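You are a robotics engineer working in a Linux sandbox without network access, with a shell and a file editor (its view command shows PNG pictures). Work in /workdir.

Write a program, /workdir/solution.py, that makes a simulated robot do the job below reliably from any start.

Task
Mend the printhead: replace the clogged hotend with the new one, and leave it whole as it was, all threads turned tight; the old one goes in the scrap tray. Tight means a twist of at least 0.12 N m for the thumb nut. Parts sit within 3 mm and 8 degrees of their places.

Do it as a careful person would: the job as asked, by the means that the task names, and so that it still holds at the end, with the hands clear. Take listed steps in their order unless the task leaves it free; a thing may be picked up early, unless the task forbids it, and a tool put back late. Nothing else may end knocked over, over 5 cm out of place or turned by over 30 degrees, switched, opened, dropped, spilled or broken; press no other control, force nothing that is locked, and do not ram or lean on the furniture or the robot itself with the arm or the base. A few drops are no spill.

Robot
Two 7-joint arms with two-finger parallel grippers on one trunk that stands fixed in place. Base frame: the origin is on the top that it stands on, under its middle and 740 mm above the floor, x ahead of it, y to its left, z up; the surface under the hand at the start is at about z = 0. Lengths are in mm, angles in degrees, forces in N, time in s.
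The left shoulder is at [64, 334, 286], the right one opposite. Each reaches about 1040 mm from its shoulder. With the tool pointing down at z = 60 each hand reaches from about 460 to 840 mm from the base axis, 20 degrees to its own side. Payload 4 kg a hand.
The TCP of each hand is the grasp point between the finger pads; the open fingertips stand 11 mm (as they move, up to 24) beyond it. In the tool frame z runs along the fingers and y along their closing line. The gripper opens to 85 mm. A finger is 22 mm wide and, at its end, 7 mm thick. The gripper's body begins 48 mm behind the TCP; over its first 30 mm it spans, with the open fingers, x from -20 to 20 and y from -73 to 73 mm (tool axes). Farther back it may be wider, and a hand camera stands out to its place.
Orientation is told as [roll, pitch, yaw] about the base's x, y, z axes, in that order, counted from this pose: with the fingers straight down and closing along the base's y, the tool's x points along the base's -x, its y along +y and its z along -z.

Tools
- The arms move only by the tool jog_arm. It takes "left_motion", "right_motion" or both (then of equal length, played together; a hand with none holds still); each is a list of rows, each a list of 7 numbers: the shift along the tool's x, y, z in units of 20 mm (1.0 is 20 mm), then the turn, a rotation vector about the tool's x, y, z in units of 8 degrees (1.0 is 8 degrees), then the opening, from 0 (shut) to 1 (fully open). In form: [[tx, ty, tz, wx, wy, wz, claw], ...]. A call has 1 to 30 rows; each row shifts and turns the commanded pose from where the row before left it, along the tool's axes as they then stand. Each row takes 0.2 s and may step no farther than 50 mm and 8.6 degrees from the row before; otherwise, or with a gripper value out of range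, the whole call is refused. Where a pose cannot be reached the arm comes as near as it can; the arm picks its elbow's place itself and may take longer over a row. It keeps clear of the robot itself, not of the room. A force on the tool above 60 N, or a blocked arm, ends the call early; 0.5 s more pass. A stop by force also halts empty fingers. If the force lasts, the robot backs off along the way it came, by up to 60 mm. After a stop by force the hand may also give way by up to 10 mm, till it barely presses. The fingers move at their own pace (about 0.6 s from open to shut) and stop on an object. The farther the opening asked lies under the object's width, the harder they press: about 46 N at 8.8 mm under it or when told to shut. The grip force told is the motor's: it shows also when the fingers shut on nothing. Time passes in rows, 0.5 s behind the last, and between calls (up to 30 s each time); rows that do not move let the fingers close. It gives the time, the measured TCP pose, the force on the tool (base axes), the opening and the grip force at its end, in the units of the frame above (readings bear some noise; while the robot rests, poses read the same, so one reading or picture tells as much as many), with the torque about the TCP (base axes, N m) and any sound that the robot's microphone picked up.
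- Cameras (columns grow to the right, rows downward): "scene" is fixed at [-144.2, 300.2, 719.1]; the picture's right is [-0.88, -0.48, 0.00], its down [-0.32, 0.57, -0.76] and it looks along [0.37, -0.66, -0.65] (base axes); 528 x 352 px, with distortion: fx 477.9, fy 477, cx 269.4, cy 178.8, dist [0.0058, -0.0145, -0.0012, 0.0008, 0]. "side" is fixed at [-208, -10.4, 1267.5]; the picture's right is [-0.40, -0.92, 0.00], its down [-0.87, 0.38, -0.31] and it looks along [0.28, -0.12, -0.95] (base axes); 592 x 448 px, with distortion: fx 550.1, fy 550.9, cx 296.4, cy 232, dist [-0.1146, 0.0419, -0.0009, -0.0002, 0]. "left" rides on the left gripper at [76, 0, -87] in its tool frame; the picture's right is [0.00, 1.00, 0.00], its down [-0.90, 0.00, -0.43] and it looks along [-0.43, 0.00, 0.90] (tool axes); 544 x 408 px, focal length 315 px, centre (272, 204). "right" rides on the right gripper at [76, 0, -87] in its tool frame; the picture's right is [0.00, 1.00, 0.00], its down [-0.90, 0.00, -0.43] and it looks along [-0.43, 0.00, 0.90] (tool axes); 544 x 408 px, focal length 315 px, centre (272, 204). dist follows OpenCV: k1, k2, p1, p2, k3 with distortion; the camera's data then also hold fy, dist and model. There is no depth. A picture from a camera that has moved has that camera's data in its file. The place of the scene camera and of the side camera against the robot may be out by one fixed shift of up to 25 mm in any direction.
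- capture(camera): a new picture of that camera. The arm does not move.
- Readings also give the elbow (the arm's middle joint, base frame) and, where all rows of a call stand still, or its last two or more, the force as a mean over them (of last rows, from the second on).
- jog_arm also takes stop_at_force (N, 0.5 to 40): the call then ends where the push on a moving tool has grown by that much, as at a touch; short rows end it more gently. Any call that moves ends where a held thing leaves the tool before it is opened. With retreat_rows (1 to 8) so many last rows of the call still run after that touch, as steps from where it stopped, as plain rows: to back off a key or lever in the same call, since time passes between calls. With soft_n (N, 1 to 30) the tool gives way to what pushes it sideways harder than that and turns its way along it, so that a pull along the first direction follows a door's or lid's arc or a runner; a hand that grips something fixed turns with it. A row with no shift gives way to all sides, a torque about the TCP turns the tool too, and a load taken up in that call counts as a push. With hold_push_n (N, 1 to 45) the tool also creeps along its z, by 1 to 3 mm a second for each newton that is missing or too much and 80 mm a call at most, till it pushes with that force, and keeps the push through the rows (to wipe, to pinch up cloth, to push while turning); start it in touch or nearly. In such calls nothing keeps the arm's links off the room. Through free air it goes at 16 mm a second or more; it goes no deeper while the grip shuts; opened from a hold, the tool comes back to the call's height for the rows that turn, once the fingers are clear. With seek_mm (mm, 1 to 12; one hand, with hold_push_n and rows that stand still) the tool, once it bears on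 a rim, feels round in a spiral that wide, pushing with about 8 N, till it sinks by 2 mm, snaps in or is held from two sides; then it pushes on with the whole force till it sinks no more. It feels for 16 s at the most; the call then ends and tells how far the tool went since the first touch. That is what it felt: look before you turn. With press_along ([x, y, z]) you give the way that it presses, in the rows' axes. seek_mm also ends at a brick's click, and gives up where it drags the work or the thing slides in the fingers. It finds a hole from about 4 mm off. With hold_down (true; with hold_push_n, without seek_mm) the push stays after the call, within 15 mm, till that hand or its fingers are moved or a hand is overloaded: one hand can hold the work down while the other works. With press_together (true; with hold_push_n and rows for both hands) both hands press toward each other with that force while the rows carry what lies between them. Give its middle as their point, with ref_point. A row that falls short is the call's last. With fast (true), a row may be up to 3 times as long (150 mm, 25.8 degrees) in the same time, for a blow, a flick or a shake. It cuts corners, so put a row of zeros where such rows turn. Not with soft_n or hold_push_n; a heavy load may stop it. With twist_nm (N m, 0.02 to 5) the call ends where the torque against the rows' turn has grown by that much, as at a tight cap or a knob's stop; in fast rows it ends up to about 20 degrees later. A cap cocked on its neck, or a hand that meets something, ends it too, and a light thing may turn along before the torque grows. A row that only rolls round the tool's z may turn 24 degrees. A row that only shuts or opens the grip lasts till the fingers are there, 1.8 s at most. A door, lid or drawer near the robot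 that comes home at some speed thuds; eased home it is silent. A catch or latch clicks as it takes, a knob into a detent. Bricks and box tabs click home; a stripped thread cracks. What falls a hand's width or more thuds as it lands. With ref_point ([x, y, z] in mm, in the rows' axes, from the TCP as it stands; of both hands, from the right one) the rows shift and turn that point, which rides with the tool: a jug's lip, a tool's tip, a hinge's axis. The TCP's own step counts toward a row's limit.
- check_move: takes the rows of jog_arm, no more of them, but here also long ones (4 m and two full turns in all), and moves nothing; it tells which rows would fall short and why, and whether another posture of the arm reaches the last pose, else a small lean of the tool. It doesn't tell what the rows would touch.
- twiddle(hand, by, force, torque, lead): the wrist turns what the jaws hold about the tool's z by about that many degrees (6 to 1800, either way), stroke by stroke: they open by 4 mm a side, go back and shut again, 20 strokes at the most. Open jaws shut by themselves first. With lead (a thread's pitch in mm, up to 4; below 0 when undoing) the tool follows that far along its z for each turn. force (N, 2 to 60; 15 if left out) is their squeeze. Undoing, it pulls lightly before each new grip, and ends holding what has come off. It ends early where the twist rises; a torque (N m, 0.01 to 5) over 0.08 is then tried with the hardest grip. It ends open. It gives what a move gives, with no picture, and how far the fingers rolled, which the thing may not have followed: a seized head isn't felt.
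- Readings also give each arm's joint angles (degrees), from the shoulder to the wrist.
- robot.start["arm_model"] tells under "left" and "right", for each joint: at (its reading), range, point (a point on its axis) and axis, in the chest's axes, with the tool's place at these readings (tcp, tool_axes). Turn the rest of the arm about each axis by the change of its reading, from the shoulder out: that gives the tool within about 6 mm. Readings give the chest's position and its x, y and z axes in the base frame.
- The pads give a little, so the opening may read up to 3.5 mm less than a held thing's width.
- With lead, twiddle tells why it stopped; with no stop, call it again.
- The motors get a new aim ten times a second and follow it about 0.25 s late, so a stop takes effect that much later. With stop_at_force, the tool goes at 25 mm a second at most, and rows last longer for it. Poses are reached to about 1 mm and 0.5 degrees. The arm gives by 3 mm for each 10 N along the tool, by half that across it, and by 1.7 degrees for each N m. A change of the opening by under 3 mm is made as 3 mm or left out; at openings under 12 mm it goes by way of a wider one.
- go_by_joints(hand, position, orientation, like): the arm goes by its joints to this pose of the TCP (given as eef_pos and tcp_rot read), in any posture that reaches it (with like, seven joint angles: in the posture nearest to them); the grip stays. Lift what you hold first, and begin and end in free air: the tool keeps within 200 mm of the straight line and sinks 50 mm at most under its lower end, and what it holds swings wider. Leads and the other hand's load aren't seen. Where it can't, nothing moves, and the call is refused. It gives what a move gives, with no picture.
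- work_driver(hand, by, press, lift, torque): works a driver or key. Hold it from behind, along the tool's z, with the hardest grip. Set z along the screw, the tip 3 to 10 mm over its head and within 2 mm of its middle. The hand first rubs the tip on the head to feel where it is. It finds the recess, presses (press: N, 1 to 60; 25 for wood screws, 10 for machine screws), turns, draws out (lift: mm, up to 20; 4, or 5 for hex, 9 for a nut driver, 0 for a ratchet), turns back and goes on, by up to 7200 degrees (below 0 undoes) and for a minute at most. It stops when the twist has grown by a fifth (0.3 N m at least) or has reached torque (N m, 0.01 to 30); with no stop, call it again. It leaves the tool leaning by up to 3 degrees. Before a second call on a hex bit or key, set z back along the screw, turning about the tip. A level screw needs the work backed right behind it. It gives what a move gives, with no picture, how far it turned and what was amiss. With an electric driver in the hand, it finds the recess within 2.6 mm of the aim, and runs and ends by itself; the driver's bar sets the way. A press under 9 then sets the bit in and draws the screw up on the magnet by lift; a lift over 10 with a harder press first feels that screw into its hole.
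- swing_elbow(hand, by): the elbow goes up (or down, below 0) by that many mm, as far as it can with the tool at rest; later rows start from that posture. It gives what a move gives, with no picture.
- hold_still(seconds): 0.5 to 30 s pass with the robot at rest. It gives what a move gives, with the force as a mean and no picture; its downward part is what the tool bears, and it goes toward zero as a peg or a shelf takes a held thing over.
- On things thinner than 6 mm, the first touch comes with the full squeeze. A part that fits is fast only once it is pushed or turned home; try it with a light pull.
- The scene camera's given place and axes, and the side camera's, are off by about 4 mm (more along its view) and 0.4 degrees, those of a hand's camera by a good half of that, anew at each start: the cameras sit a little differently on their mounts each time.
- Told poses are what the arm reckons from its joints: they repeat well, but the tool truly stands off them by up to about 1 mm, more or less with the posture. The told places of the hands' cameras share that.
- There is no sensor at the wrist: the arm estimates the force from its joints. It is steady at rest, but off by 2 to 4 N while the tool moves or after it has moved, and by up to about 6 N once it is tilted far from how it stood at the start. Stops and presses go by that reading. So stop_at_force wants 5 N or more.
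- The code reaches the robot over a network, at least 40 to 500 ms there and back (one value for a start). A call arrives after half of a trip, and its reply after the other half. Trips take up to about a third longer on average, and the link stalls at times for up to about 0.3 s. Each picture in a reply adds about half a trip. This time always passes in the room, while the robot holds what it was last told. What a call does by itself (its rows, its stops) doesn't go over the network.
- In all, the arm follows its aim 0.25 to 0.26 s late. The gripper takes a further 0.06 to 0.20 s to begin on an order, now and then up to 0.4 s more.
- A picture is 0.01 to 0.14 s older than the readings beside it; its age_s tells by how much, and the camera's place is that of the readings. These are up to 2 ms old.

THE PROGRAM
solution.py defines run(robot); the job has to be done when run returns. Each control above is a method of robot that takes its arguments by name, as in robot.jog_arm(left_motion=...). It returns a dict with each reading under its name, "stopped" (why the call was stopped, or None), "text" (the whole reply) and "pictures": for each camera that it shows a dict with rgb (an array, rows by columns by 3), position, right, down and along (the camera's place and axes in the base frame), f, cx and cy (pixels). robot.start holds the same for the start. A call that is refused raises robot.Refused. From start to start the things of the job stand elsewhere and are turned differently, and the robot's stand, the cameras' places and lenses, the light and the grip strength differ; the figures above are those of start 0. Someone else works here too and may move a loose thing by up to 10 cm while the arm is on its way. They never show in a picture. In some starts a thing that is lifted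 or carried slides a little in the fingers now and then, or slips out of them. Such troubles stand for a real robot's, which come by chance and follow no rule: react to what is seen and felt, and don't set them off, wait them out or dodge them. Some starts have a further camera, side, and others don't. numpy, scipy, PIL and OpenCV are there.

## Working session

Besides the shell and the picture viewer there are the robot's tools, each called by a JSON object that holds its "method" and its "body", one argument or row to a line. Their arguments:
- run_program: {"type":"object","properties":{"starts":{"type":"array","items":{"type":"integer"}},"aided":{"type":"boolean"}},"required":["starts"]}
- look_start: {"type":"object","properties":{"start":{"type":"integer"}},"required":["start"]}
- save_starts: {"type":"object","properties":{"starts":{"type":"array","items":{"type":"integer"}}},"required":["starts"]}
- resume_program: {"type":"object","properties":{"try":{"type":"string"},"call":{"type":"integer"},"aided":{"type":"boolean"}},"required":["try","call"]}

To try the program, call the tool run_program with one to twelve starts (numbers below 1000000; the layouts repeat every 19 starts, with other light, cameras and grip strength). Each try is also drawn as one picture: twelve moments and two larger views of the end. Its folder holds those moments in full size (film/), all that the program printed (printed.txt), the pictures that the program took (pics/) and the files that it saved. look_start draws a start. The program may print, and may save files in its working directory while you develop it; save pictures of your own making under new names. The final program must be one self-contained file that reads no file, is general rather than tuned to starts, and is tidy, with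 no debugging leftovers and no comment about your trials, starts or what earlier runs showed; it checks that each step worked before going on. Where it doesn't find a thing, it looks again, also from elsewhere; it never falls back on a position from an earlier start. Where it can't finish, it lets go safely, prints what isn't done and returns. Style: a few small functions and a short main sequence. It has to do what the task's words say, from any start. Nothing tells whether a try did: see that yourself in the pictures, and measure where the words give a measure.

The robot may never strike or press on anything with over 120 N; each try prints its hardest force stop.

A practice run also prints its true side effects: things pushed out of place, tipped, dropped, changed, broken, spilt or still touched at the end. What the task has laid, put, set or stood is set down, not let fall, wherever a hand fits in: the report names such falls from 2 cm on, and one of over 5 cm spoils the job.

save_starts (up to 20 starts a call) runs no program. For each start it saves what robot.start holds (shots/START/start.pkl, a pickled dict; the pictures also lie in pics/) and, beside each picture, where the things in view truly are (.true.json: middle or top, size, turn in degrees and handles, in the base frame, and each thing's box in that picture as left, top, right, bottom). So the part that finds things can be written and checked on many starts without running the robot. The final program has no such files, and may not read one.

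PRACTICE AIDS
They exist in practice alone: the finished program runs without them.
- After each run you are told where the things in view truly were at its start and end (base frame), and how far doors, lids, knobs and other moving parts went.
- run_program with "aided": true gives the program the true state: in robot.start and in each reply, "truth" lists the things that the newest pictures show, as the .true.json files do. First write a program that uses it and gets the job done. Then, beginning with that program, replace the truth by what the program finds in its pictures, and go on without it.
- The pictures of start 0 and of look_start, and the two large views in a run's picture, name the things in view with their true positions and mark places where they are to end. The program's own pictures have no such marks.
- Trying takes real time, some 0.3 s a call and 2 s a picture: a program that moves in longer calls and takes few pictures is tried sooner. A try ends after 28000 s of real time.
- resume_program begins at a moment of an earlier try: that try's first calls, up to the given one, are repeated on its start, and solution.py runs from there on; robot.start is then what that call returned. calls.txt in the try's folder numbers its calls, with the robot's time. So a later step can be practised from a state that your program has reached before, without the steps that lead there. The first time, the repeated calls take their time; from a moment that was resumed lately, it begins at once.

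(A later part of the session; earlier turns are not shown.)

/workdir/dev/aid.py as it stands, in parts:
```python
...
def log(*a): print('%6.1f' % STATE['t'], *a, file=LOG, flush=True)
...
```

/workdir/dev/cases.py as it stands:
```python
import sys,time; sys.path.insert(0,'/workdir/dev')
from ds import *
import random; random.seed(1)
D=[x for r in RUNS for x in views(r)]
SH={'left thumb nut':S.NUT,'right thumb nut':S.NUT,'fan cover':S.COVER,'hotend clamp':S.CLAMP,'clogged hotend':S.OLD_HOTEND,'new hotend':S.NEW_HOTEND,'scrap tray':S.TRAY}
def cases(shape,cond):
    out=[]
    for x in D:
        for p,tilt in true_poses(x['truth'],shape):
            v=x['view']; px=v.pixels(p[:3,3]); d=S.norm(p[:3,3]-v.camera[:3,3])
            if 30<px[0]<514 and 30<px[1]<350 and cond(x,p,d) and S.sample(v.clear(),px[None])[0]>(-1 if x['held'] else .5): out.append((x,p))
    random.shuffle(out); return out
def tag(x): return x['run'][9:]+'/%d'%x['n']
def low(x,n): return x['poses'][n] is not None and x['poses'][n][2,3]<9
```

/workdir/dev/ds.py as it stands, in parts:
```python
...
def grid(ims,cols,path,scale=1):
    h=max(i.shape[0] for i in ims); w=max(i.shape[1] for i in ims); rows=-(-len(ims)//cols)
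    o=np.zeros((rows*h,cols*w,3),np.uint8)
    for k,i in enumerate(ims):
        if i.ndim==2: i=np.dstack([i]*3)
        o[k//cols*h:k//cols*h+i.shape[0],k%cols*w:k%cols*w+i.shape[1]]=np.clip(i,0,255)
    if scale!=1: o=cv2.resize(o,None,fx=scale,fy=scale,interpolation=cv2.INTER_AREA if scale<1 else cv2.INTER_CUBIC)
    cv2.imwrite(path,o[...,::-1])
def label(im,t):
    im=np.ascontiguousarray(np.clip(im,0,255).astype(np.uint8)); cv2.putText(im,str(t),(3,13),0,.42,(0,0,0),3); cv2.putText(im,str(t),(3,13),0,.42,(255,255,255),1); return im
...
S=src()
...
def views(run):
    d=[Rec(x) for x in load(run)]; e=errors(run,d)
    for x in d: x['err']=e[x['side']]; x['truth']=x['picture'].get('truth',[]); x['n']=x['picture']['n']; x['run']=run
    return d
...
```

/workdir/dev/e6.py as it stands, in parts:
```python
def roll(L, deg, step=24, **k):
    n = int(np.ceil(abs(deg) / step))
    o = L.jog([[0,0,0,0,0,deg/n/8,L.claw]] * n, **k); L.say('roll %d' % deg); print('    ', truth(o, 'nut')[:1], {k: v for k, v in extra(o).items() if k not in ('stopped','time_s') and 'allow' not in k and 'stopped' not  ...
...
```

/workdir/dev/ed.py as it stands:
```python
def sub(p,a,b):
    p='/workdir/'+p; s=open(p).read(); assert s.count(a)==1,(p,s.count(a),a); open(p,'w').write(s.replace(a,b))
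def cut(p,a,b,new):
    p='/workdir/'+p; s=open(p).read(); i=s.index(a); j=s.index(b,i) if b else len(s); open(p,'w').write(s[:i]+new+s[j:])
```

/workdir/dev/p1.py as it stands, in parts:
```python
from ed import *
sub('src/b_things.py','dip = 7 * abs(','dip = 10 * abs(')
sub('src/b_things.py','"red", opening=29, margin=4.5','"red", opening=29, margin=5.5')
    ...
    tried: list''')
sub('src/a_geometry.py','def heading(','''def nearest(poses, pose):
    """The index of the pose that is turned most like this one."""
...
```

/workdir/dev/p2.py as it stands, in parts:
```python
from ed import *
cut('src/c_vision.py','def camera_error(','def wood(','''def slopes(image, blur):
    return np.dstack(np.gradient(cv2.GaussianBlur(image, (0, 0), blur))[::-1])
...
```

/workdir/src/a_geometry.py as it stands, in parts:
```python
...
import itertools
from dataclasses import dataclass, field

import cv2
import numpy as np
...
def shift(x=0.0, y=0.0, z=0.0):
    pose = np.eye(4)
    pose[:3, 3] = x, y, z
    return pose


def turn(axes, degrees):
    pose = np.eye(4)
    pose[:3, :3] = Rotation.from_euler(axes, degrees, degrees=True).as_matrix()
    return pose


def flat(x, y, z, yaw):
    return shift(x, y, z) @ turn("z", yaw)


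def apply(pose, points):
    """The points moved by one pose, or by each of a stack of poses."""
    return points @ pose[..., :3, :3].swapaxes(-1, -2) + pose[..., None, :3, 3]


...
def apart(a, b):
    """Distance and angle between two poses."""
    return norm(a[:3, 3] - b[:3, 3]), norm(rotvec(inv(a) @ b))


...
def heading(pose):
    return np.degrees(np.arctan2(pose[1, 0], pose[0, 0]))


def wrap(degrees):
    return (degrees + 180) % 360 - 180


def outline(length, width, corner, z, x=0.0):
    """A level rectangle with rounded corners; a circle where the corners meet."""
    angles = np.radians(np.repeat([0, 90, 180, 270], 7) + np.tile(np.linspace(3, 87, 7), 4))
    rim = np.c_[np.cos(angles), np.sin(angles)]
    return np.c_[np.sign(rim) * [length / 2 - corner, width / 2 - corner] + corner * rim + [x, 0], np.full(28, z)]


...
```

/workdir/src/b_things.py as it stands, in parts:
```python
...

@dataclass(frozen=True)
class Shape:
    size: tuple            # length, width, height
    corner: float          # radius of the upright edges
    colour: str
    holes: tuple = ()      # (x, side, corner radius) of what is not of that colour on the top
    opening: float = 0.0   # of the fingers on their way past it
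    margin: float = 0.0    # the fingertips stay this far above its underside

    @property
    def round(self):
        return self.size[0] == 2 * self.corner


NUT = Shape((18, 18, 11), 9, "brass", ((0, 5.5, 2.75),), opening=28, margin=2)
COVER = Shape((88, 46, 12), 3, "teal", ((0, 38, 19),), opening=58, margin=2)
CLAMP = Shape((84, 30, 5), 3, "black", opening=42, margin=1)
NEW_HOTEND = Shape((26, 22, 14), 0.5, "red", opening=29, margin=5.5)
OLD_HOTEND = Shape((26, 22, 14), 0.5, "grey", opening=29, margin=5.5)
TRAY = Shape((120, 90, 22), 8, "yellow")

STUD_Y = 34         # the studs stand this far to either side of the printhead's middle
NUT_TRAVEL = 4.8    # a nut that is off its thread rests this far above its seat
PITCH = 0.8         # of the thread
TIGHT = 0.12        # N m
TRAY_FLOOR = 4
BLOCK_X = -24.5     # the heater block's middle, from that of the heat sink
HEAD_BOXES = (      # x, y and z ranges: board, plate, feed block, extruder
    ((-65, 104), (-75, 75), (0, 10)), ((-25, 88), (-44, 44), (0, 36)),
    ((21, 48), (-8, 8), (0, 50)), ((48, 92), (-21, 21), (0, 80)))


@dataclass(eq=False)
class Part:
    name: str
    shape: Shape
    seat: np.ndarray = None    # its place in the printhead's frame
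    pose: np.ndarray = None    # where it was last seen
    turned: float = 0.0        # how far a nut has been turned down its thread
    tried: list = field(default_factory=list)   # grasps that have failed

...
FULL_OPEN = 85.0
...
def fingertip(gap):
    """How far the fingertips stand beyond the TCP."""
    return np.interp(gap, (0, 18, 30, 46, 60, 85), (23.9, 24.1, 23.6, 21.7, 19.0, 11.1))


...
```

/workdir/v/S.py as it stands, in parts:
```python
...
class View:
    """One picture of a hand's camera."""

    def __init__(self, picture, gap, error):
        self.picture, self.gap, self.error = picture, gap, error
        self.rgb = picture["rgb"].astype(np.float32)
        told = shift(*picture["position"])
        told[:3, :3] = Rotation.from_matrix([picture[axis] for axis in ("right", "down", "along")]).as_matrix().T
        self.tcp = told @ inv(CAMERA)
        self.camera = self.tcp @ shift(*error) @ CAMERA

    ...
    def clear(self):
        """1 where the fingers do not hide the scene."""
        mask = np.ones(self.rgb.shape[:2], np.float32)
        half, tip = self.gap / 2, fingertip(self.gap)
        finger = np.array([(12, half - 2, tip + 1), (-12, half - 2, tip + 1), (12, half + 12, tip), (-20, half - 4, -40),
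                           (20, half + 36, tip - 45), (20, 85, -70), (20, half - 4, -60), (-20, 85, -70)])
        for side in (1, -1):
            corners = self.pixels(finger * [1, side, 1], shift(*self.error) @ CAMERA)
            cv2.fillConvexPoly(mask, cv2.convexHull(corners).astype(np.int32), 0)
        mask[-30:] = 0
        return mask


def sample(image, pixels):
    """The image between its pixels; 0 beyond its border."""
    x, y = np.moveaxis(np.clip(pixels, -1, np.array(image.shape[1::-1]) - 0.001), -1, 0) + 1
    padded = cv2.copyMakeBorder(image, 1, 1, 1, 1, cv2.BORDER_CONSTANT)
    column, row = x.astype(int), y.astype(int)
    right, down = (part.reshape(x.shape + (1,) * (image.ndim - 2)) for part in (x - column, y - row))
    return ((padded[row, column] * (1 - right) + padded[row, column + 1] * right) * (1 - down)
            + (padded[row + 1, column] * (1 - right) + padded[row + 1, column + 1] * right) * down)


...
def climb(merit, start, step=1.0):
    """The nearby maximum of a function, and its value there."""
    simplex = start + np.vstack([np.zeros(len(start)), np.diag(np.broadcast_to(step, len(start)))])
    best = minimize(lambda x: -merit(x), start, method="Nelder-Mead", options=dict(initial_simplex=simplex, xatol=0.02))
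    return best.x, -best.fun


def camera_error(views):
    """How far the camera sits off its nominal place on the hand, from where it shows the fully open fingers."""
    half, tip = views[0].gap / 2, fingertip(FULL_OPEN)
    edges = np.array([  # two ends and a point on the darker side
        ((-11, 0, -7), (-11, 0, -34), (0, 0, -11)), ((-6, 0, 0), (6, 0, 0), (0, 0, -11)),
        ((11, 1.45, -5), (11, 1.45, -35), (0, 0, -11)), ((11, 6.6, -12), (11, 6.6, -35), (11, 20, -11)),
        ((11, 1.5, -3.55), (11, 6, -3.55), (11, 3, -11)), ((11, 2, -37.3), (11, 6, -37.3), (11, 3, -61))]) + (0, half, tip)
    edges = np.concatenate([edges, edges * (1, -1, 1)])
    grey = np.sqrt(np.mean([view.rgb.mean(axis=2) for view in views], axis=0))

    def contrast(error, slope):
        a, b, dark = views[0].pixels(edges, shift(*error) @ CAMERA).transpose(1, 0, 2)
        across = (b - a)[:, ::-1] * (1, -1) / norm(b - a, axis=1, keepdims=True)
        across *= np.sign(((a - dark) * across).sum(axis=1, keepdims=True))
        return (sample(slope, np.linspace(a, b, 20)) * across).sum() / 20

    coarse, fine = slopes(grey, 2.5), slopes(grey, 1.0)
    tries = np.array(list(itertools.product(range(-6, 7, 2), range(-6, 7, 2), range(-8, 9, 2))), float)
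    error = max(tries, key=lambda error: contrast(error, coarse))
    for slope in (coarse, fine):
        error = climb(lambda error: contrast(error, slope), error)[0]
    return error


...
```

```bash
cd /workdir && cat > src/c_vision.py <<'EOF'
# ---------------------------------------------------------------- pictures

CAMERA = shift(76, 0, -87) @ turn("y", -25.5) @ turn("z", 90)   # in the tool frame: x right, y down, z along the view
CELL = 4
TABLE = np.dstack(np.meshgrid(np.arange(-220.0, 620, CELL), np.arange(-780.0, 420, CELL), 0.0))


def ramp(value, zero, one):
    return np.clip((value - zero) / (one - zero), 0, 1)


def blurred(image, sigma):
    return cv2.GaussianBlur(image, (0, 0), sigma)


def sample(image, pixels):
    """The image between its pixels; 0 beyond its border."""
    count = pixels.size // 2
    rows = np.resize(pixels.astype(np.float32), (count // 1024 + 1, 1024, 2))
    values = cv2.remap(image, rows, None, cv2.INTER_LINEAR)
    return values.reshape(-1, *image.shape[2:])[:count].reshape(pixels.shape[:-1] + image.shape[2:])


def climb(merit, start, step=1.0):
    """Where a function has its nearby maximum."""
    simplex = start + step * np.eye(len(start) + 1, len(start))
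    return minimize(lambda x: -merit(x), start, method="Nelder-Mead", options=dict(initial_simplex=simplex, xatol=0.03)).x


class View:
    """One picture of a hand's camera."""

    def __init__(self, picture, gap, error):
        self.picture, self.gap, self.error = picture, gap, error
        self.rgb = picture["rgb"].astype(np.float32)
        told = shift(*picture["position"])
        told[:3, :3] = Rotation.from_matrix([picture[axis] for axis in ("right", "down", "along")]).as_matrix().T
        self.camera = told @ inv(CAMERA) @ shift(*error) @ CAMERA

    def pixels(self, points, camera=None):
        camera = self.camera if camera is None else camera
        local = (points - camera[:3, 3]) @ camera[:3, :3]
        scale = self.picture["f"] / np.maximum(local[..., 2:], 1)
        return local[..., :2] * scale + [self.picture["cx"] - 0.5, self.picture["cy"] - 0.5]

    def at(self, image, points):
        return sample(image, self.pixels(points))

    @cached_property
    def clear(self):
        """1 where the fingers do not hide the scene."""
        mask = np.ones(self.rgb.shape[:2], np.float32)
        half, tip = self.gap / 2, fingertip(self.gap)
        finger = np.array([(12, half - 2, tip + 1), (-12, half - 2, tip + 1), (12, half + 12, tip), (-20, half - 4, -40),
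                           (20, half + 36, tip - 45), (20, 85, -70), (20, half - 4, -60), (-20, 85, -70)])
        for side in (1, -1):
            corners = self.pixels(finger * [1, side, 1], shift(*self.error) @ CAMERA)
            cv2.fillConvexPoly(mask, cv2.convexHull(corners.astype(np.int32)), 0)
        mask[-30:] = 0
        return mask

    @cached_property
    def colours(self):
        """How much each pixel is of each colour, from 0 to 1."""
        red, green, blue = blurred(self.rgb, 0.9).transpose(2, 0, 1) + 8
        warmth, yellowness, light = np.log(red / green), np.log(green / blue), (red + green + blue) / 3
        neutral = ramp(abs(warmth + 0.04), 0.22, 0.13) * ramp(abs(yellowness + 0.04), 0.34, 0.22)
        grain = blurred(abs(np.log(light / blurred(light, 2))), 2.5)
        warm = (warmth > 0.05) & (yellowness > 0.2) & (light > 60)
        wood_warmth, wood_yellowness, wood_light = (np.median(one[warm]) for one in (warmth, yellowness, light))
        gleaming = ramp(green, 210, 230) * ramp(yellowness, 0.1, 0.2) * ramp(warmth, 0.16, 0.1)
        colours = dict(
            teal=ramp(warmth, -0.18, -0.4),
            red=ramp(warmth, 0.42, 0.7) * ramp(yellowness, 0.55, 0.4),
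            yellow=np.maximum(ramp(yellowness - wood_yellowness, 0.13, 0.27) * ramp(warmth, 0.75, 0.6), gleaming),
            black=neutral * ramp(light, 105, 70),
            silver=neutral * ramp(light, 50, 70),
            finned=neutral * ramp(grain, 0.02, 0.045) * ramp(blurred(light, 2), 45, 65),
            burnt=np.maximum(ramp(light, 100, 75), ramp(warmth, 0.38, 0.5)),
            wood=((abs(warmth - wood_warmth) < 0.17) & (light > 0.4 * wood_light)
                  & (yellowness > wood_yellowness / 2) & (yellowness < wood_yellowness + 0.3)))
        return {name: (share * self.clear).astype(np.float32) for name, share in colours.items()}

    @cached_property
    def tones(self):
        return blurred(np.sqrt(self.rgb + 8), 0.8)


def camera_error(views):
    """How far the camera sits off its nominal place on the hand, from where it shows the fully open fingers."""
    half, tip = views[0].gap / 2, fingertip(FULL_OPEN)
    edges = np.array([  # two ends and a point on the darker side
        ((-11, 0, -7), (-11, 0, -34), (0, 0, -11)), ((-6, 0, 0), (6, 0, 0), (0, 0, -11)),
        ((11, 1.45, -5), (11, 1.45, -35), (0, 0, -11)), ((11, 6.6, -12), (11, 6.6, -35), (11, 20, -11)),
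        ((11, 1.5, -3.55), (11, 6, -3.55), (11, 3, -11)), ((11, 2, -37.3), (11, 6, -37.3), (11, 3, -61))]) + (0, half, tip)
    edges = np.concatenate([edges, edges * (1, -1, 1)])
    grey = np.sqrt(np.mean([view.rgb.mean(axis=2) for view in views], axis=0))
    coarse, fine = (np.dstack(np.gradient(blurred(grey, sigma))[::-1]) for sigma in (2.5, 1.0))

    def contrast(error, slope):
        a, b, dark = views[0].pixels(edges, shift(*error) @ CAMERA).transpose(1, 0, 2)
        across = (b - a)[:, ::-1] * (1, -1) / norm(b - a, axis=1, keepdims=True)
        across *= np.sign(((a - dark) * across).sum(axis=1, keepdims=True))
        return (sample(slope, np.linspace(a, b, 20)) * across).sum() / 20

    tries = np.array(list(itertools.product(range(-6, 7, 2), range(-6, 7, 2), range(-8, 9, 2))), float)
    error = max(tries, key=lambda error: contrast(error, coarse))
    for slope in (coarse, fine):
        error = climb(lambda error: contrast(error, slope), error)
    return error


def bare_table(views):
    """Which cells of the table are bare, each judged by the nearest view."""
    bare = np.array([view.at(view.colours["wood"], TABLE) > 0.6 for view in views])
    distance = [norm(TABLE - view.camera[:3, 3], axis=-1) + 1e4 * (view.at(view.clear, TABLE) < 1) for view in views]
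    chosen = np.take_along_axis(bare, np.argmin(distance, axis=0)[None], axis=0)[0] & (np.min(distance, axis=0) < 1e4)
    return cv2.medianBlur(chosen.astype(np.uint8), 3) > 0


# ---------------------------------------------------------------- finding a part in pictures

def likeness(view, shape, poses):
    """For each pose: how well the part's faces show their colours, and how little of its colour lies around it."""
    def share(image, points):
        pixels = view.pixels(apply(poses, points))
        return sample(image, pixels).sum(axis=-1) / np.maximum(sample(view.clear, pixels).sum(axis=-1), 0.6 * len(points))

    faces = [share(view.colours[face.colour], face.spots()) for face in shape.faces]
    top = shape.faces[0]
    around = np.minimum(*(view.at(view.colours[top.colour], apply(poses, top.rim(3.5, z))) for z in (0, top.z)))
    return np.prod(faces, axis=0) ** (1 / len(faces)) - around.mean(axis=-1)


def likest(view, shape, places, yaws):
    """(likeness, pose) at each of the places, turned as suits it best."""
    poses = np.array([[turn("z", yaw) for yaw in yaws]] * len(places))
    poses[..., :3, 3] = places[:, None]
    scores = likeness(view, shape, poses)
    return [(row.max(), options[row.argmax()]) for row, options in zip(scores, poses)]


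def edge_points(view, shape, pose):
    """Points on the part's visible edges, in its frame, and the direction across each edge in the picture."""
    top = shape.faces[0]
    body = np.vstack([top.rim(), top.rim(z=0)])
    hull = cv2.convexHull(view.pixels(apply(pose, body)).astype(np.float32), returnPoints=False)[:, 0]
    points, across = [], []
    for loop in [body[hull]] + [face.rim() for face in shape.faces + shape.holes]:
        loop = np.vstack([loop, loop[:1]])
        along = np.r_[0, np.cumsum(norm(np.diff(loop, axis=0), axis=1))]
        stations = np.arange(0, along[-1] - 0.2, 1.0)
        here, next_ = (np.transpose([np.interp(stations + more, along, axis) for axis in loop.T]) for more in (0, 0.2))
        step = view.pixels(apply(pose, next_)) - view.pixels(apply(pose, here))
        points.append(here)
        across.append(step[:, ::-1] * (1, -1) / (norm(step, axis=1, keepdims=True) + 1e-9))
    points, across = np.vstack(points), np.vstack(across)
    seen = view.at(view.clear, apply(pose, points)) > 0.99
    return points[seen], across[seen]


def refine(views, shape, pose):
    """Shifts and turns the pose until the part's edges lie on those in the pictures."""
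    for reach in (2.0, 1.0):
        edges = [(view, *edge_points(view, shape, pose)) for view in views]

        def moved(change):
            return pose @ flat(*change[:2], 0, 0 if shape.round else change[2])

        def contrast(change):
            total = 0.0
            for view, points, across in edges:
                pixels = view.pixels(apply(moved(change), points))
                step = sample(view.tones, pixels + reach * across) - sample(view.tones, pixels - reach * across)
                total += np.log1p(2 * norm(step, axis=1)).sum()
            return total

        pose = moved(climb(contrast, np.zeros(2 if shape.round else 3), step=0.7))
    return pose


def follow(view, shape, pose):
    """The pose of a part that lies about there, or None."""
    offsets = np.array(list(itertools.product(range(-8, 9), range(-8, 9), [0])))
    yaws = heading(pose) + np.arange(-15, 16, 2.5) if not shape.round else [heading(pose)]
    options = likest(view, shape, pose[:3, 3] + offsets, yaws)
    best = max(score for score, _ in options)
    if best < LIKE_ENOUGH:
        return None
    tied = [option for score, option in options if score > best - 0.03]
    mean_turn = np.mean([wrap(heading(option) - heading(pose)) for option in tied])
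    return refine([view], shape, flat(*np.mean(tied, axis=0)[:3, 3], heading(pose) + mean_turn))


LIKE_ENOUGH = 0.5


def sightings(view, shape, ground):
    """(likeness, pose) of what looks like such a part on the ground, which gives a height for each cell of the table."""
    top = shape.faces[0]
    places = TABLE + ground[..., None] * (0, 0, 1)
    coloured = view.at(view.colours[top.colour], places + (0, 0, top.z))
    size = round(top.width / CELL) | 1
    inner, outer = (cv2.blur(coloured, (side, side)) for side in (size, round(1.5 * top.length / CELL) | 1))
    merit = np.where(inner > 0.25, inner - outer, -1)
    chosen = np.argsort(-merit, axis=None)[:min(600, (merit > 0.05).sum())]
    if not len(chosen):
        return []
    yaws = [0] if shape.round else range(0, 360 if len(shape.faces) > 1 else 180, 12)
    found = []
    for score, pose in sorted(likest(view, shape, places.reshape(-1, 3)[chosen], yaws), key=lambda one: -one[0]):
        if score > LIKE_ENOUGH - 0.15 and len(found) < 4 and all(apart(pose, other)[0] > top.width for other in found):
            found.append(pose)
    found = [pose for pose in (follow(view, shape, pose) for pose in found) if pose is not None]
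    return [(likeness(view, shape, pose), pose) for pose in found]


EOF
cat > dev/p3.py <<'EOF'
from ed import *
cut('src/a_geometry.py','def outline(','DOWN =','')
sub('src/a_geometry.py','from dataclasses import dataclass, field\n','from dataclasses import dataclass, field\nfrom functools import cached_property\n')
cut('src/b_things.py','@dataclass(frozen=True)','STUD_Y =','''@dataclass(frozen=True)
class Face:
    """A level rectangle with rounded corners on a part; a circle where the corners meet."""
    length: float
    width: float
    z: float
    corner: float
    colour: str = ""
    x: float = 0.0
    inner: float = 0.0     # its colour begins this far from its middle

    def rim(self, grown=0.0, z=None):
        angles = np.radians(np.repeat([0, 90, 180, 270], 7) + np.tile(np.linspace(3, 87, 7), 4))
        outward = np.c_[np.cos(angles), np.sin(angles)]
        centres = np.sign(outward) * (np.array([self.length, self.width]) / 2 - self.corner) + (self.x, 0)
        return np.c_[centres + (self.corner + grown) * outward, np.full(28, self.z if z is None else z)]


@dataclass(frozen=True)
class Shape:
    faces: tuple           # the top of its body first
    holes: tuple = ()
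    opening: float = 0.0   # of the fingers on their way past it
    margin: float = 0.0    # the fingertips stay this far above its underside

    @property
    def size(self):
        return self.faces[0].length, self.faces[0].width, self.faces[0].z

    @property
    def round(self):
        return self.faces[0].length == 2 * self.faces[0].corner


NUT = Shape((Face(18, 18, 11, 9, "yellow", inner=4),), (Face(5.5, 5.5, 11, 2.75),), opening=28, margin=2)
COVER = Shape((Face(88, 46, 12, 3, "teal", inner=21),), (Face(38, 38, 12, 19),), opening=58, margin=2)
CLAMP = Shape((Face(84, 30, 5, 3, "black", inner=13),), (Face(16, 16, 5, 0.5),), opening=42, margin=1)
NEW_HOTEND = Shape((Face(26, 22, 14, 0.5, "red"), Face(12, 16, 14, 0.5, "silver", x=-22)), opening=29, margin=5.5)
OLD_HOTEND = Shape((Face(26, 22, 14, 0.5, "finned"), Face(12, 16, 14, 0.5, "burnt", x=-22)), opening=29, margin=5.5)
TRAY = Shape((Face(120, 90, 22, 8, "yellow"),))

''')
sub('src/b_things.py','''np.full(28, self.z if z is None else z)]
''','''np.full(28, self.z if z is None else z)]

    def spots(self):
        """Points spread over the face, well inside its rim."""
        half = np.array([self.length, self.width]) / 2
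        points = np.array(list(itertools.product(np.linspace(-1, 1, 9), np.linspace(-1, 1, 7)))) * (half - 1.5)
        beyond = norm(np.maximum(abs(points) - half + self.corner, 0), axis=1) - max(self.corner - 1.4, 0)
        points = points[(beyond <= 0) & (norm(points, axis=1) >= self.inner)]
        return np.c_[points + (self.x, 0), np.full(len(points), self.z)]
''')
sub('src/c_vision.py','''    faces = [share(view.colours[face.colour], face.spots()) for face in shape.faces]
    top = shape.faces[0]
    around = np.minimum(*(view.at(view.colours[top.colour], apply(poses, top.rim(3.5, z))) for z in (0, top.z)))''','''    faces = [share(view.colours[face.colour], face.spots()) for face in shape.faces]
    top = shape.faces[0]
    around = np.minimum(*(view.at(view.colours[top.colour], apply(poses, top.rim(3.5, z)[::2])) for z in (0, top.z)))''')
cut('src/b_things.py','    def rim(','    def spots(','''    def rim(self, grown=0.0, z=None):
        """Points a millimetre apart along its edge, or along a line that much farther out."""
        angles = np.radians(np.repeat([0, 90, 180, 270], 16) + np.tile(np.linspace(0.1, 89.9, 16), 4))[np.r_[:64, 0]]
        outward = np.c_[np.cos(angles), np.sin(angles)]
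        loop = np.sign(outward) * (np.array([self.length, self.width]) / 2 - self.corner) + (self.corner + grown) * outward
        return spaced(np.c_[loop + (self.x, 0), np.full(65, self.z if z is None else z)])

''')
sub('src/a_geometry.py','DOWN =','''def spaced(line):
    """Points a millimetre apart along a line."""
    along = np.r_[0, np.cumsum(norm(np.diff(line, axis=0), axis=1))]
    return np.transpose([np.interp(np.arange(0, along[-1] - 0.5), along, axis) for axis in line.T])


DOWN =''')
cut('src/c_vision.py','    points, across = [], []','    seen = view','''    loops = [spaced(body[np.r_[hull, hull[0]]])] + [face.rim() for face in shape.faces + shape.holes]
    pixels = [view.pixels(apply(pose, loop)) for loop in loops]
    along = np.vstack([np.roll(loop, -1, axis=0) - np.roll(loop, 1, axis=0) for loop in pixels])
    points, across = np.vstack(loops), along[:, ::-1] * (1, -1) / (norm(along, axis=1, keepdims=True) + 1e-9)
''')
sub('src/c_vision.py','''    around = np.minimum(*(view.at(view.colours[top.colour], apply(poses, top.rim(3.5, z)[::2])) for z in (0, top.z)))''','''    rims = (top.rim(3.5, z)[::round(top.length / 7)] for z in (0, top.z))
    around = np.minimum(*(view.at(view.colours[top.colour], apply(poses, rim)) for rim in rims))''')
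sub('dev/cases.py','S.sample(v.clear(),','S.sample(v.clear,')
EOF
cd dev && python p3.py && cat > t8.py <<'EOF'
from cases import *
# block geometry of the hotend: mean ortho picture at z=14
for sh in (S.NEW_HOTEND,S.OLD_HOTEND):
    ims=[]
    for x,p in cases(sh,lambda x,p,d:p[2,3]<8 and d<240 and not x['held'] and abs(x['view'].pixels(p[:3,3])[0]-272)<40)[:6]:
        g=np.dstack(np.meshgrid(np.arange(-45,25,.25),np.arange(-20,20,.25),14.))
        im=np.ascontiguousarray(x['view'].at(x['view'].rgb,S.apply(p,g.reshape(-1,3))).reshape(g.shape).clip(0,255).astype(np.uint8))
        for f in sh.faces:
            for q in f.rim(): cv2.circle(im,(int((q[0]+45)*4),int((q[1]+20)*4)),1,(0,255,255),-1)
        ims.append(label(im,tag(x)))
    grid(ims,6,'/workdir/v/%s.png'%('a' if sh is S.NEW_HOTEND else 'b'))
cv2.imwrite('/workdir/v/a.png',np.vstack([cv2.imread('/workdir/v/a.png'),cv2.imread('/workdir/v/b.png')]))
EOF
python t8.py
```

```text
(no output)
```

View /workdir/v/a.png

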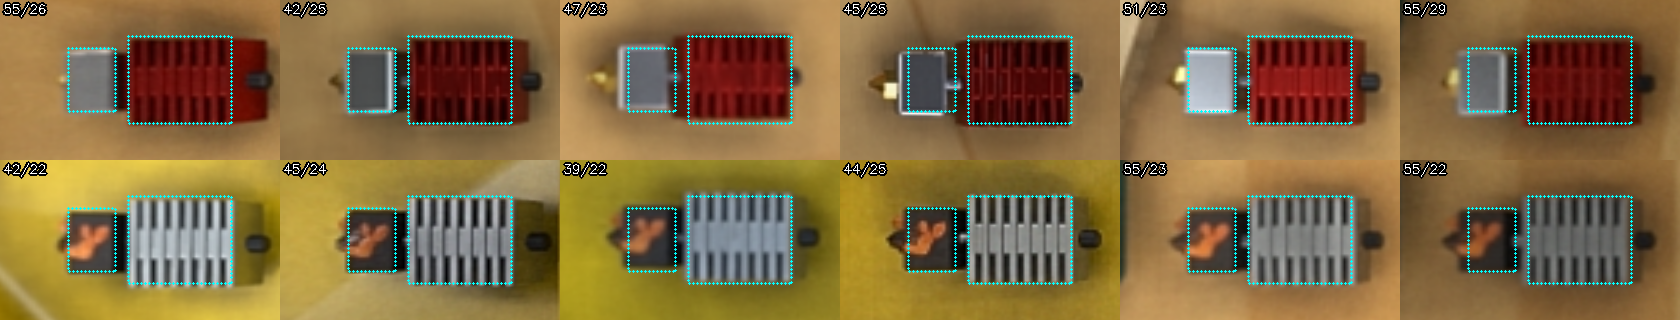

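```bash
cd /workdir && ls src dev && wc -l src/* dev/*.py && cat src/a_geometry.py src/b_things.py
```

```text
dev:
aid.py
base.py
cases.py
ds.py
e1.py
e2.py
e3.py
e4.py
e5.py
e6.py
e7.py
e8.py
e9.py
ed.py
fake.py
lay.py
mk.sh
mont.py
ortho.py
p.sh
p1.py
p2.py
p3.py
q.sh
sol.py
t1.py
t2.py
t3.py
t4.py
t5.py
t6.py
t7.py
t8.py
truthsee.py

src:
a_geometry.py
b_things.py
c_vision.py
d_arm.py
e_job.py
    79 src/a_geometry.py
   120 src/b_things.py
   212 src/c_vision.py
   122 src/d_arm.py
   455 src/e_job.py
    59 dev/aid.py
    63 dev/base.py
    14 dev/cases.py
    55 dev/ds.py
    12 dev/e1.py
    20 dev/e2.py
    29 dev/e3.py
    12 dev/e4.py
    16 dev/e5.py
    14 dev/e6.py
    31 dev/e7.py
    20 dev/e8.py
    39 dev/e9.py
     4 dev/ed.py
    46 dev/fake.py
     7 dev/lay.py
    12 dev/mont.py
    17 dev/ortho.py
   159 dev/p1.py
    48 dev/p2.py
    84 dev/p3.py
   815 dev/sol.py
    10 dev/t1.py
    25 dev/t2.py
     5 dev/t3.py
    44 dev/t4.py
    47 dev/t5.py
    15 dev/t6.py
    24 dev/t7.py
    12 dev/t8.py
    22 dev/truthsee.py
  2768 total
"""Replaces the printhead's clogged hotend.

Lengths are in mm and angles in degrees. A pose is a 4 x 4 matrix in the base frame. A part's frame lies at the middle
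of its underside, x along its length; the fingers close along its y. The printhead's frame lies on the table under the
middle of the fan cover, x towards the extruder.
"""
import itertools
from dataclasses import dataclass, field
from functools import cached_property

import cv2
import numpy as np
from numpy.linalg import inv, norm
from scipy.optimize import minimize
from scipy.spatial.transform import Rotation


class Mishap(Exception):
    """A step went wrong in a way that another try may put right."""


class Stuck(Exception):
    """The job cannot be finished."""


# ---------------------------------------------------------------- poses

def shift(x=0.0, y=0.0, z=0.0):
    pose = np.eye(4)
    pose[:3, 3] = x, y, z
    return pose


def turn(axes, degrees):
    pose = np.eye(4)
    pose[:3, :3] = Rotation.from_euler(axes, degrees, degrees=True).as_matrix()
    return pose


def flat(x, y, z, yaw):
    return shift(x, y, z) @ turn("z", yaw)


def apply(pose, points):
    """The points moved by one pose, or by each of a stack of poses."""
    return points @ pose[..., :3, :3].swapaxes(-1, -2) + pose[..., None, :3, 3]


def rotvec(pose):
    return Rotation.from_matrix(pose[:3, :3]).as_rotvec(degrees=True)


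def apart(a, b):
    """Distance and angle between two poses."""
    return norm(a[:3, 3] - b[:3, 3]), norm(rotvec(inv(a) @ b))


def nearest(poses, pose):
    """The index of the pose that is turned most like this one."""
    return int(np.argmin([apart(pose, other)[1] for other in poses]))


def heading(pose):
    return np.degrees(np.arctan2(pose[1, 0], pose[0, 0]))


def wrap(degrees):
    return (degrees + 180) % 360 - 180


def spaced(line):
    """Points a millimetre apart along a line."""
    along = np.r_[0, np.cumsum(norm(np.diff(line, axis=0), axis=1))]
    return np.transpose([np.interp(np.arange(0, along[-1] - 0.5), along, axis) for axis in line.T])


DOWN = turn("x", 180)  # fingers down, the camera on the +x side


# ---------------------------------------------------------------- the things

@dataclass(frozen=True)
class Face:
    """A level rectangle with rounded corners on a part; a circle where the corners meet."""
    length: float
    width: float
    z: float
    corner: float
    colour: str = ""
    x: float = 0.0
    inner: float = 0.0     # its colour begins this far from its middle

    def rim(self, grown=0.0, z=None):
        """Points a millimetre apart along its edge, or along a line that much farther out."""
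        angles = np.radians(np.repeat([0, 90, 180, 270], 16) + np.tile(np.linspace(0.1, 89.9, 16), 4))[np.r_[:64, 0]]
        outward = np.c_[np.cos(angles), np.sin(angles)]
        loop = np.sign(outward) * (np.array([self.length, self.width]) / 2 - self.corner) + (self.corner + grown) * outward
        return spaced(np.c_[loop + (self.x, 0), np.full(65, self.z if z is None else z)])

    def spots(self):
        """Points spread over the face, well inside its rim."""
        half = np.array([self.length, self.width]) / 2
        points = np.array(list(itertools.product(np.linspace(-1, 1, 9), np.linspace(-1, 1, 7)))) * (half - 1.5)
        beyond = norm(np.maximum(abs(points) - half + self.corner, 0), axis=1) - max(self.corner - 1.4, 0)
        points = points[(beyond <= 0) & (norm(points, axis=1) >= self.inner)]
        return np.c_[points + (self.x, 0), np.full(len(points), self.z)]


@dataclass(frozen=True)
class Shape:
    faces: tuple           # the top of its body first
    holes: tuple = ()
    opening: float = 0.0   # of the fingers on their way past it
    margin: float = 0.0    # the fingertips stay this far above its underside

    @property
    def size(self):
        return self.faces[0].length, self.faces[0].width, self.faces[0].z

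    @property
    def round(self):
        return self.faces[0].length == 2 * self.faces[0].corner


NUT = Shape((Face(18, 18, 11, 9, "yellow", inner=4),), (Face(5.5, 5.5, 11, 2.75),), opening=28, margin=2)
COVER = Shape((Face(88, 46, 12, 3, "teal", inner=21),), (Face(38, 38, 12, 19),), opening=58, margin=2)
CLAMP = Shape((Face(84, 30, 5, 3, "black", inner=13),), (Face(16, 16, 5, 0.5),), opening=42, margin=1)
NEW_HOTEND = Shape((Face(26, 22, 14, 0.5, "red"), Face(12, 16, 14, 0.5, "silver", x=-22)), opening=29, margin=5.5)
OLD_HOTEND = Shape((Face(26, 22, 14, 0.5, "finned"), Face(12, 16, 14, 0.5, "burnt", x=-22)), opening=29, margin=5.5)
TRAY = Shape((Face(120, 90, 22, 8, "yellow"),))

STUD_Y = 34         # the studs stand this far to either side of the printhead's middle
NUT_TRAVEL = 4.8    # a nut that is off its thread rests this far above its seat
PITCH = 0.8         # of the thread
TIGHT = 0.12        # N m
TRAY_FLOOR = 4
BLOCK_X = -24.5     # the heater block's middle, from that of the heat sink
HEAD_BOXES = (      # x, y and z ranges: board, plate, feed block, extruder
    ((-65, 104), (-75, 75), (0, 10)), ((-25, 88), (-44, 44), (0, 36)),
    ((21, 48), (-8, 8), (0, 50)), ((48, 92), (-21, 21), (0, 80)))


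@dataclass(eq=False)
class Part:
    name: str
    shape: Shape
    seat: np.ndarray = None    # its place in the printhead's frame
    pose: np.ndarray = None    # where it was last seen
    turned: float = 0.0        # how far a nut has been turned down its thread
    tried: list = field(default_factory=list)   # grasps that have failed


def solid(pose, x, y, z, radius=0.0):
    """An obstacle: a box of these ranges in the pose's frame, swollen by the radius."""
    low, high = np.array([x, y, z], float).T
    return inv(pose @ shift(*(low + high) / 2)), (high - low) / 2, radius


def part_solid(part):
    length, width, height = part.shape.size
    return solid(part.pose, (-length / 2, length / 2), (-width / 2, width / 2), (0, height))


def distance_to(obstacle, points):
    frame, half, radius = obstacle
    beyond = np.abs(points @ frame[:3, :3].T + frame[:3, 3]) - half
    return norm(np.maximum(beyond, 0), axis=-1) + np.minimum(beyond.max(-1), 0) - radius


# ---------------------------------------------------------------- the hand's build

FULL_OPEN = 85.0
WRIST = 309.5                 # from the wrist joint to the TCP
SHOULDER_Z = 286
WRIST_RANGE = (250, 725)      # the wrist's distance from the shoulder
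MAST = np.array([-25.0, 0.0])


def fingertip(gap):
    """How far the fingertips stand beyond the TCP."""
    return np.interp(gap, (0, 18, 30, 46, 60, 85), (23.9, 24.1, 23.6, 21.7, 19.0, 11.1))


def hand_balls(gap):
    """Balls that fill the hand and the wrist: rows of x, y, z and radius in the tool frame."""
    half, tip = gap / 2, fingertip(gap)
    finger = [(7, half + 3.5, tip - 4, 3.5), (-7, half + 3.5, tip - 4, 3.5), (0, half + 7, tip - 25, 9),
              (0, half + 20, tip - 55, 17), (0, 42 + gap / 8, -65, 20)]
    body = [(0, 0, -90, 40), (80, 0, -100, 24)] + [(0, 0, -z, 46) for z in (140, 195, 250, WRIST)]
    return np.array(finger + [(x, -y, z, r) for x, y, z, r in finger] + body)


def grasp(shape, yaw, pitch=0, roll=0):
    """The tool's pose in the part's frame. Pitch leans it about the closing line, roll across that."""
    dip = 10 * abs(np.sin(np.radians(pitch))) + (shape.opening / 2 + 3) * abs(np.sin(np.radians(roll)))
    lean = turn("ZYX", (yaw, pitch, roll))
    return shift(z=shape.margin + 4 + dip) @ lean @ shift(z=fingertip(shape.size[1]) - 4) @ DOWN
```

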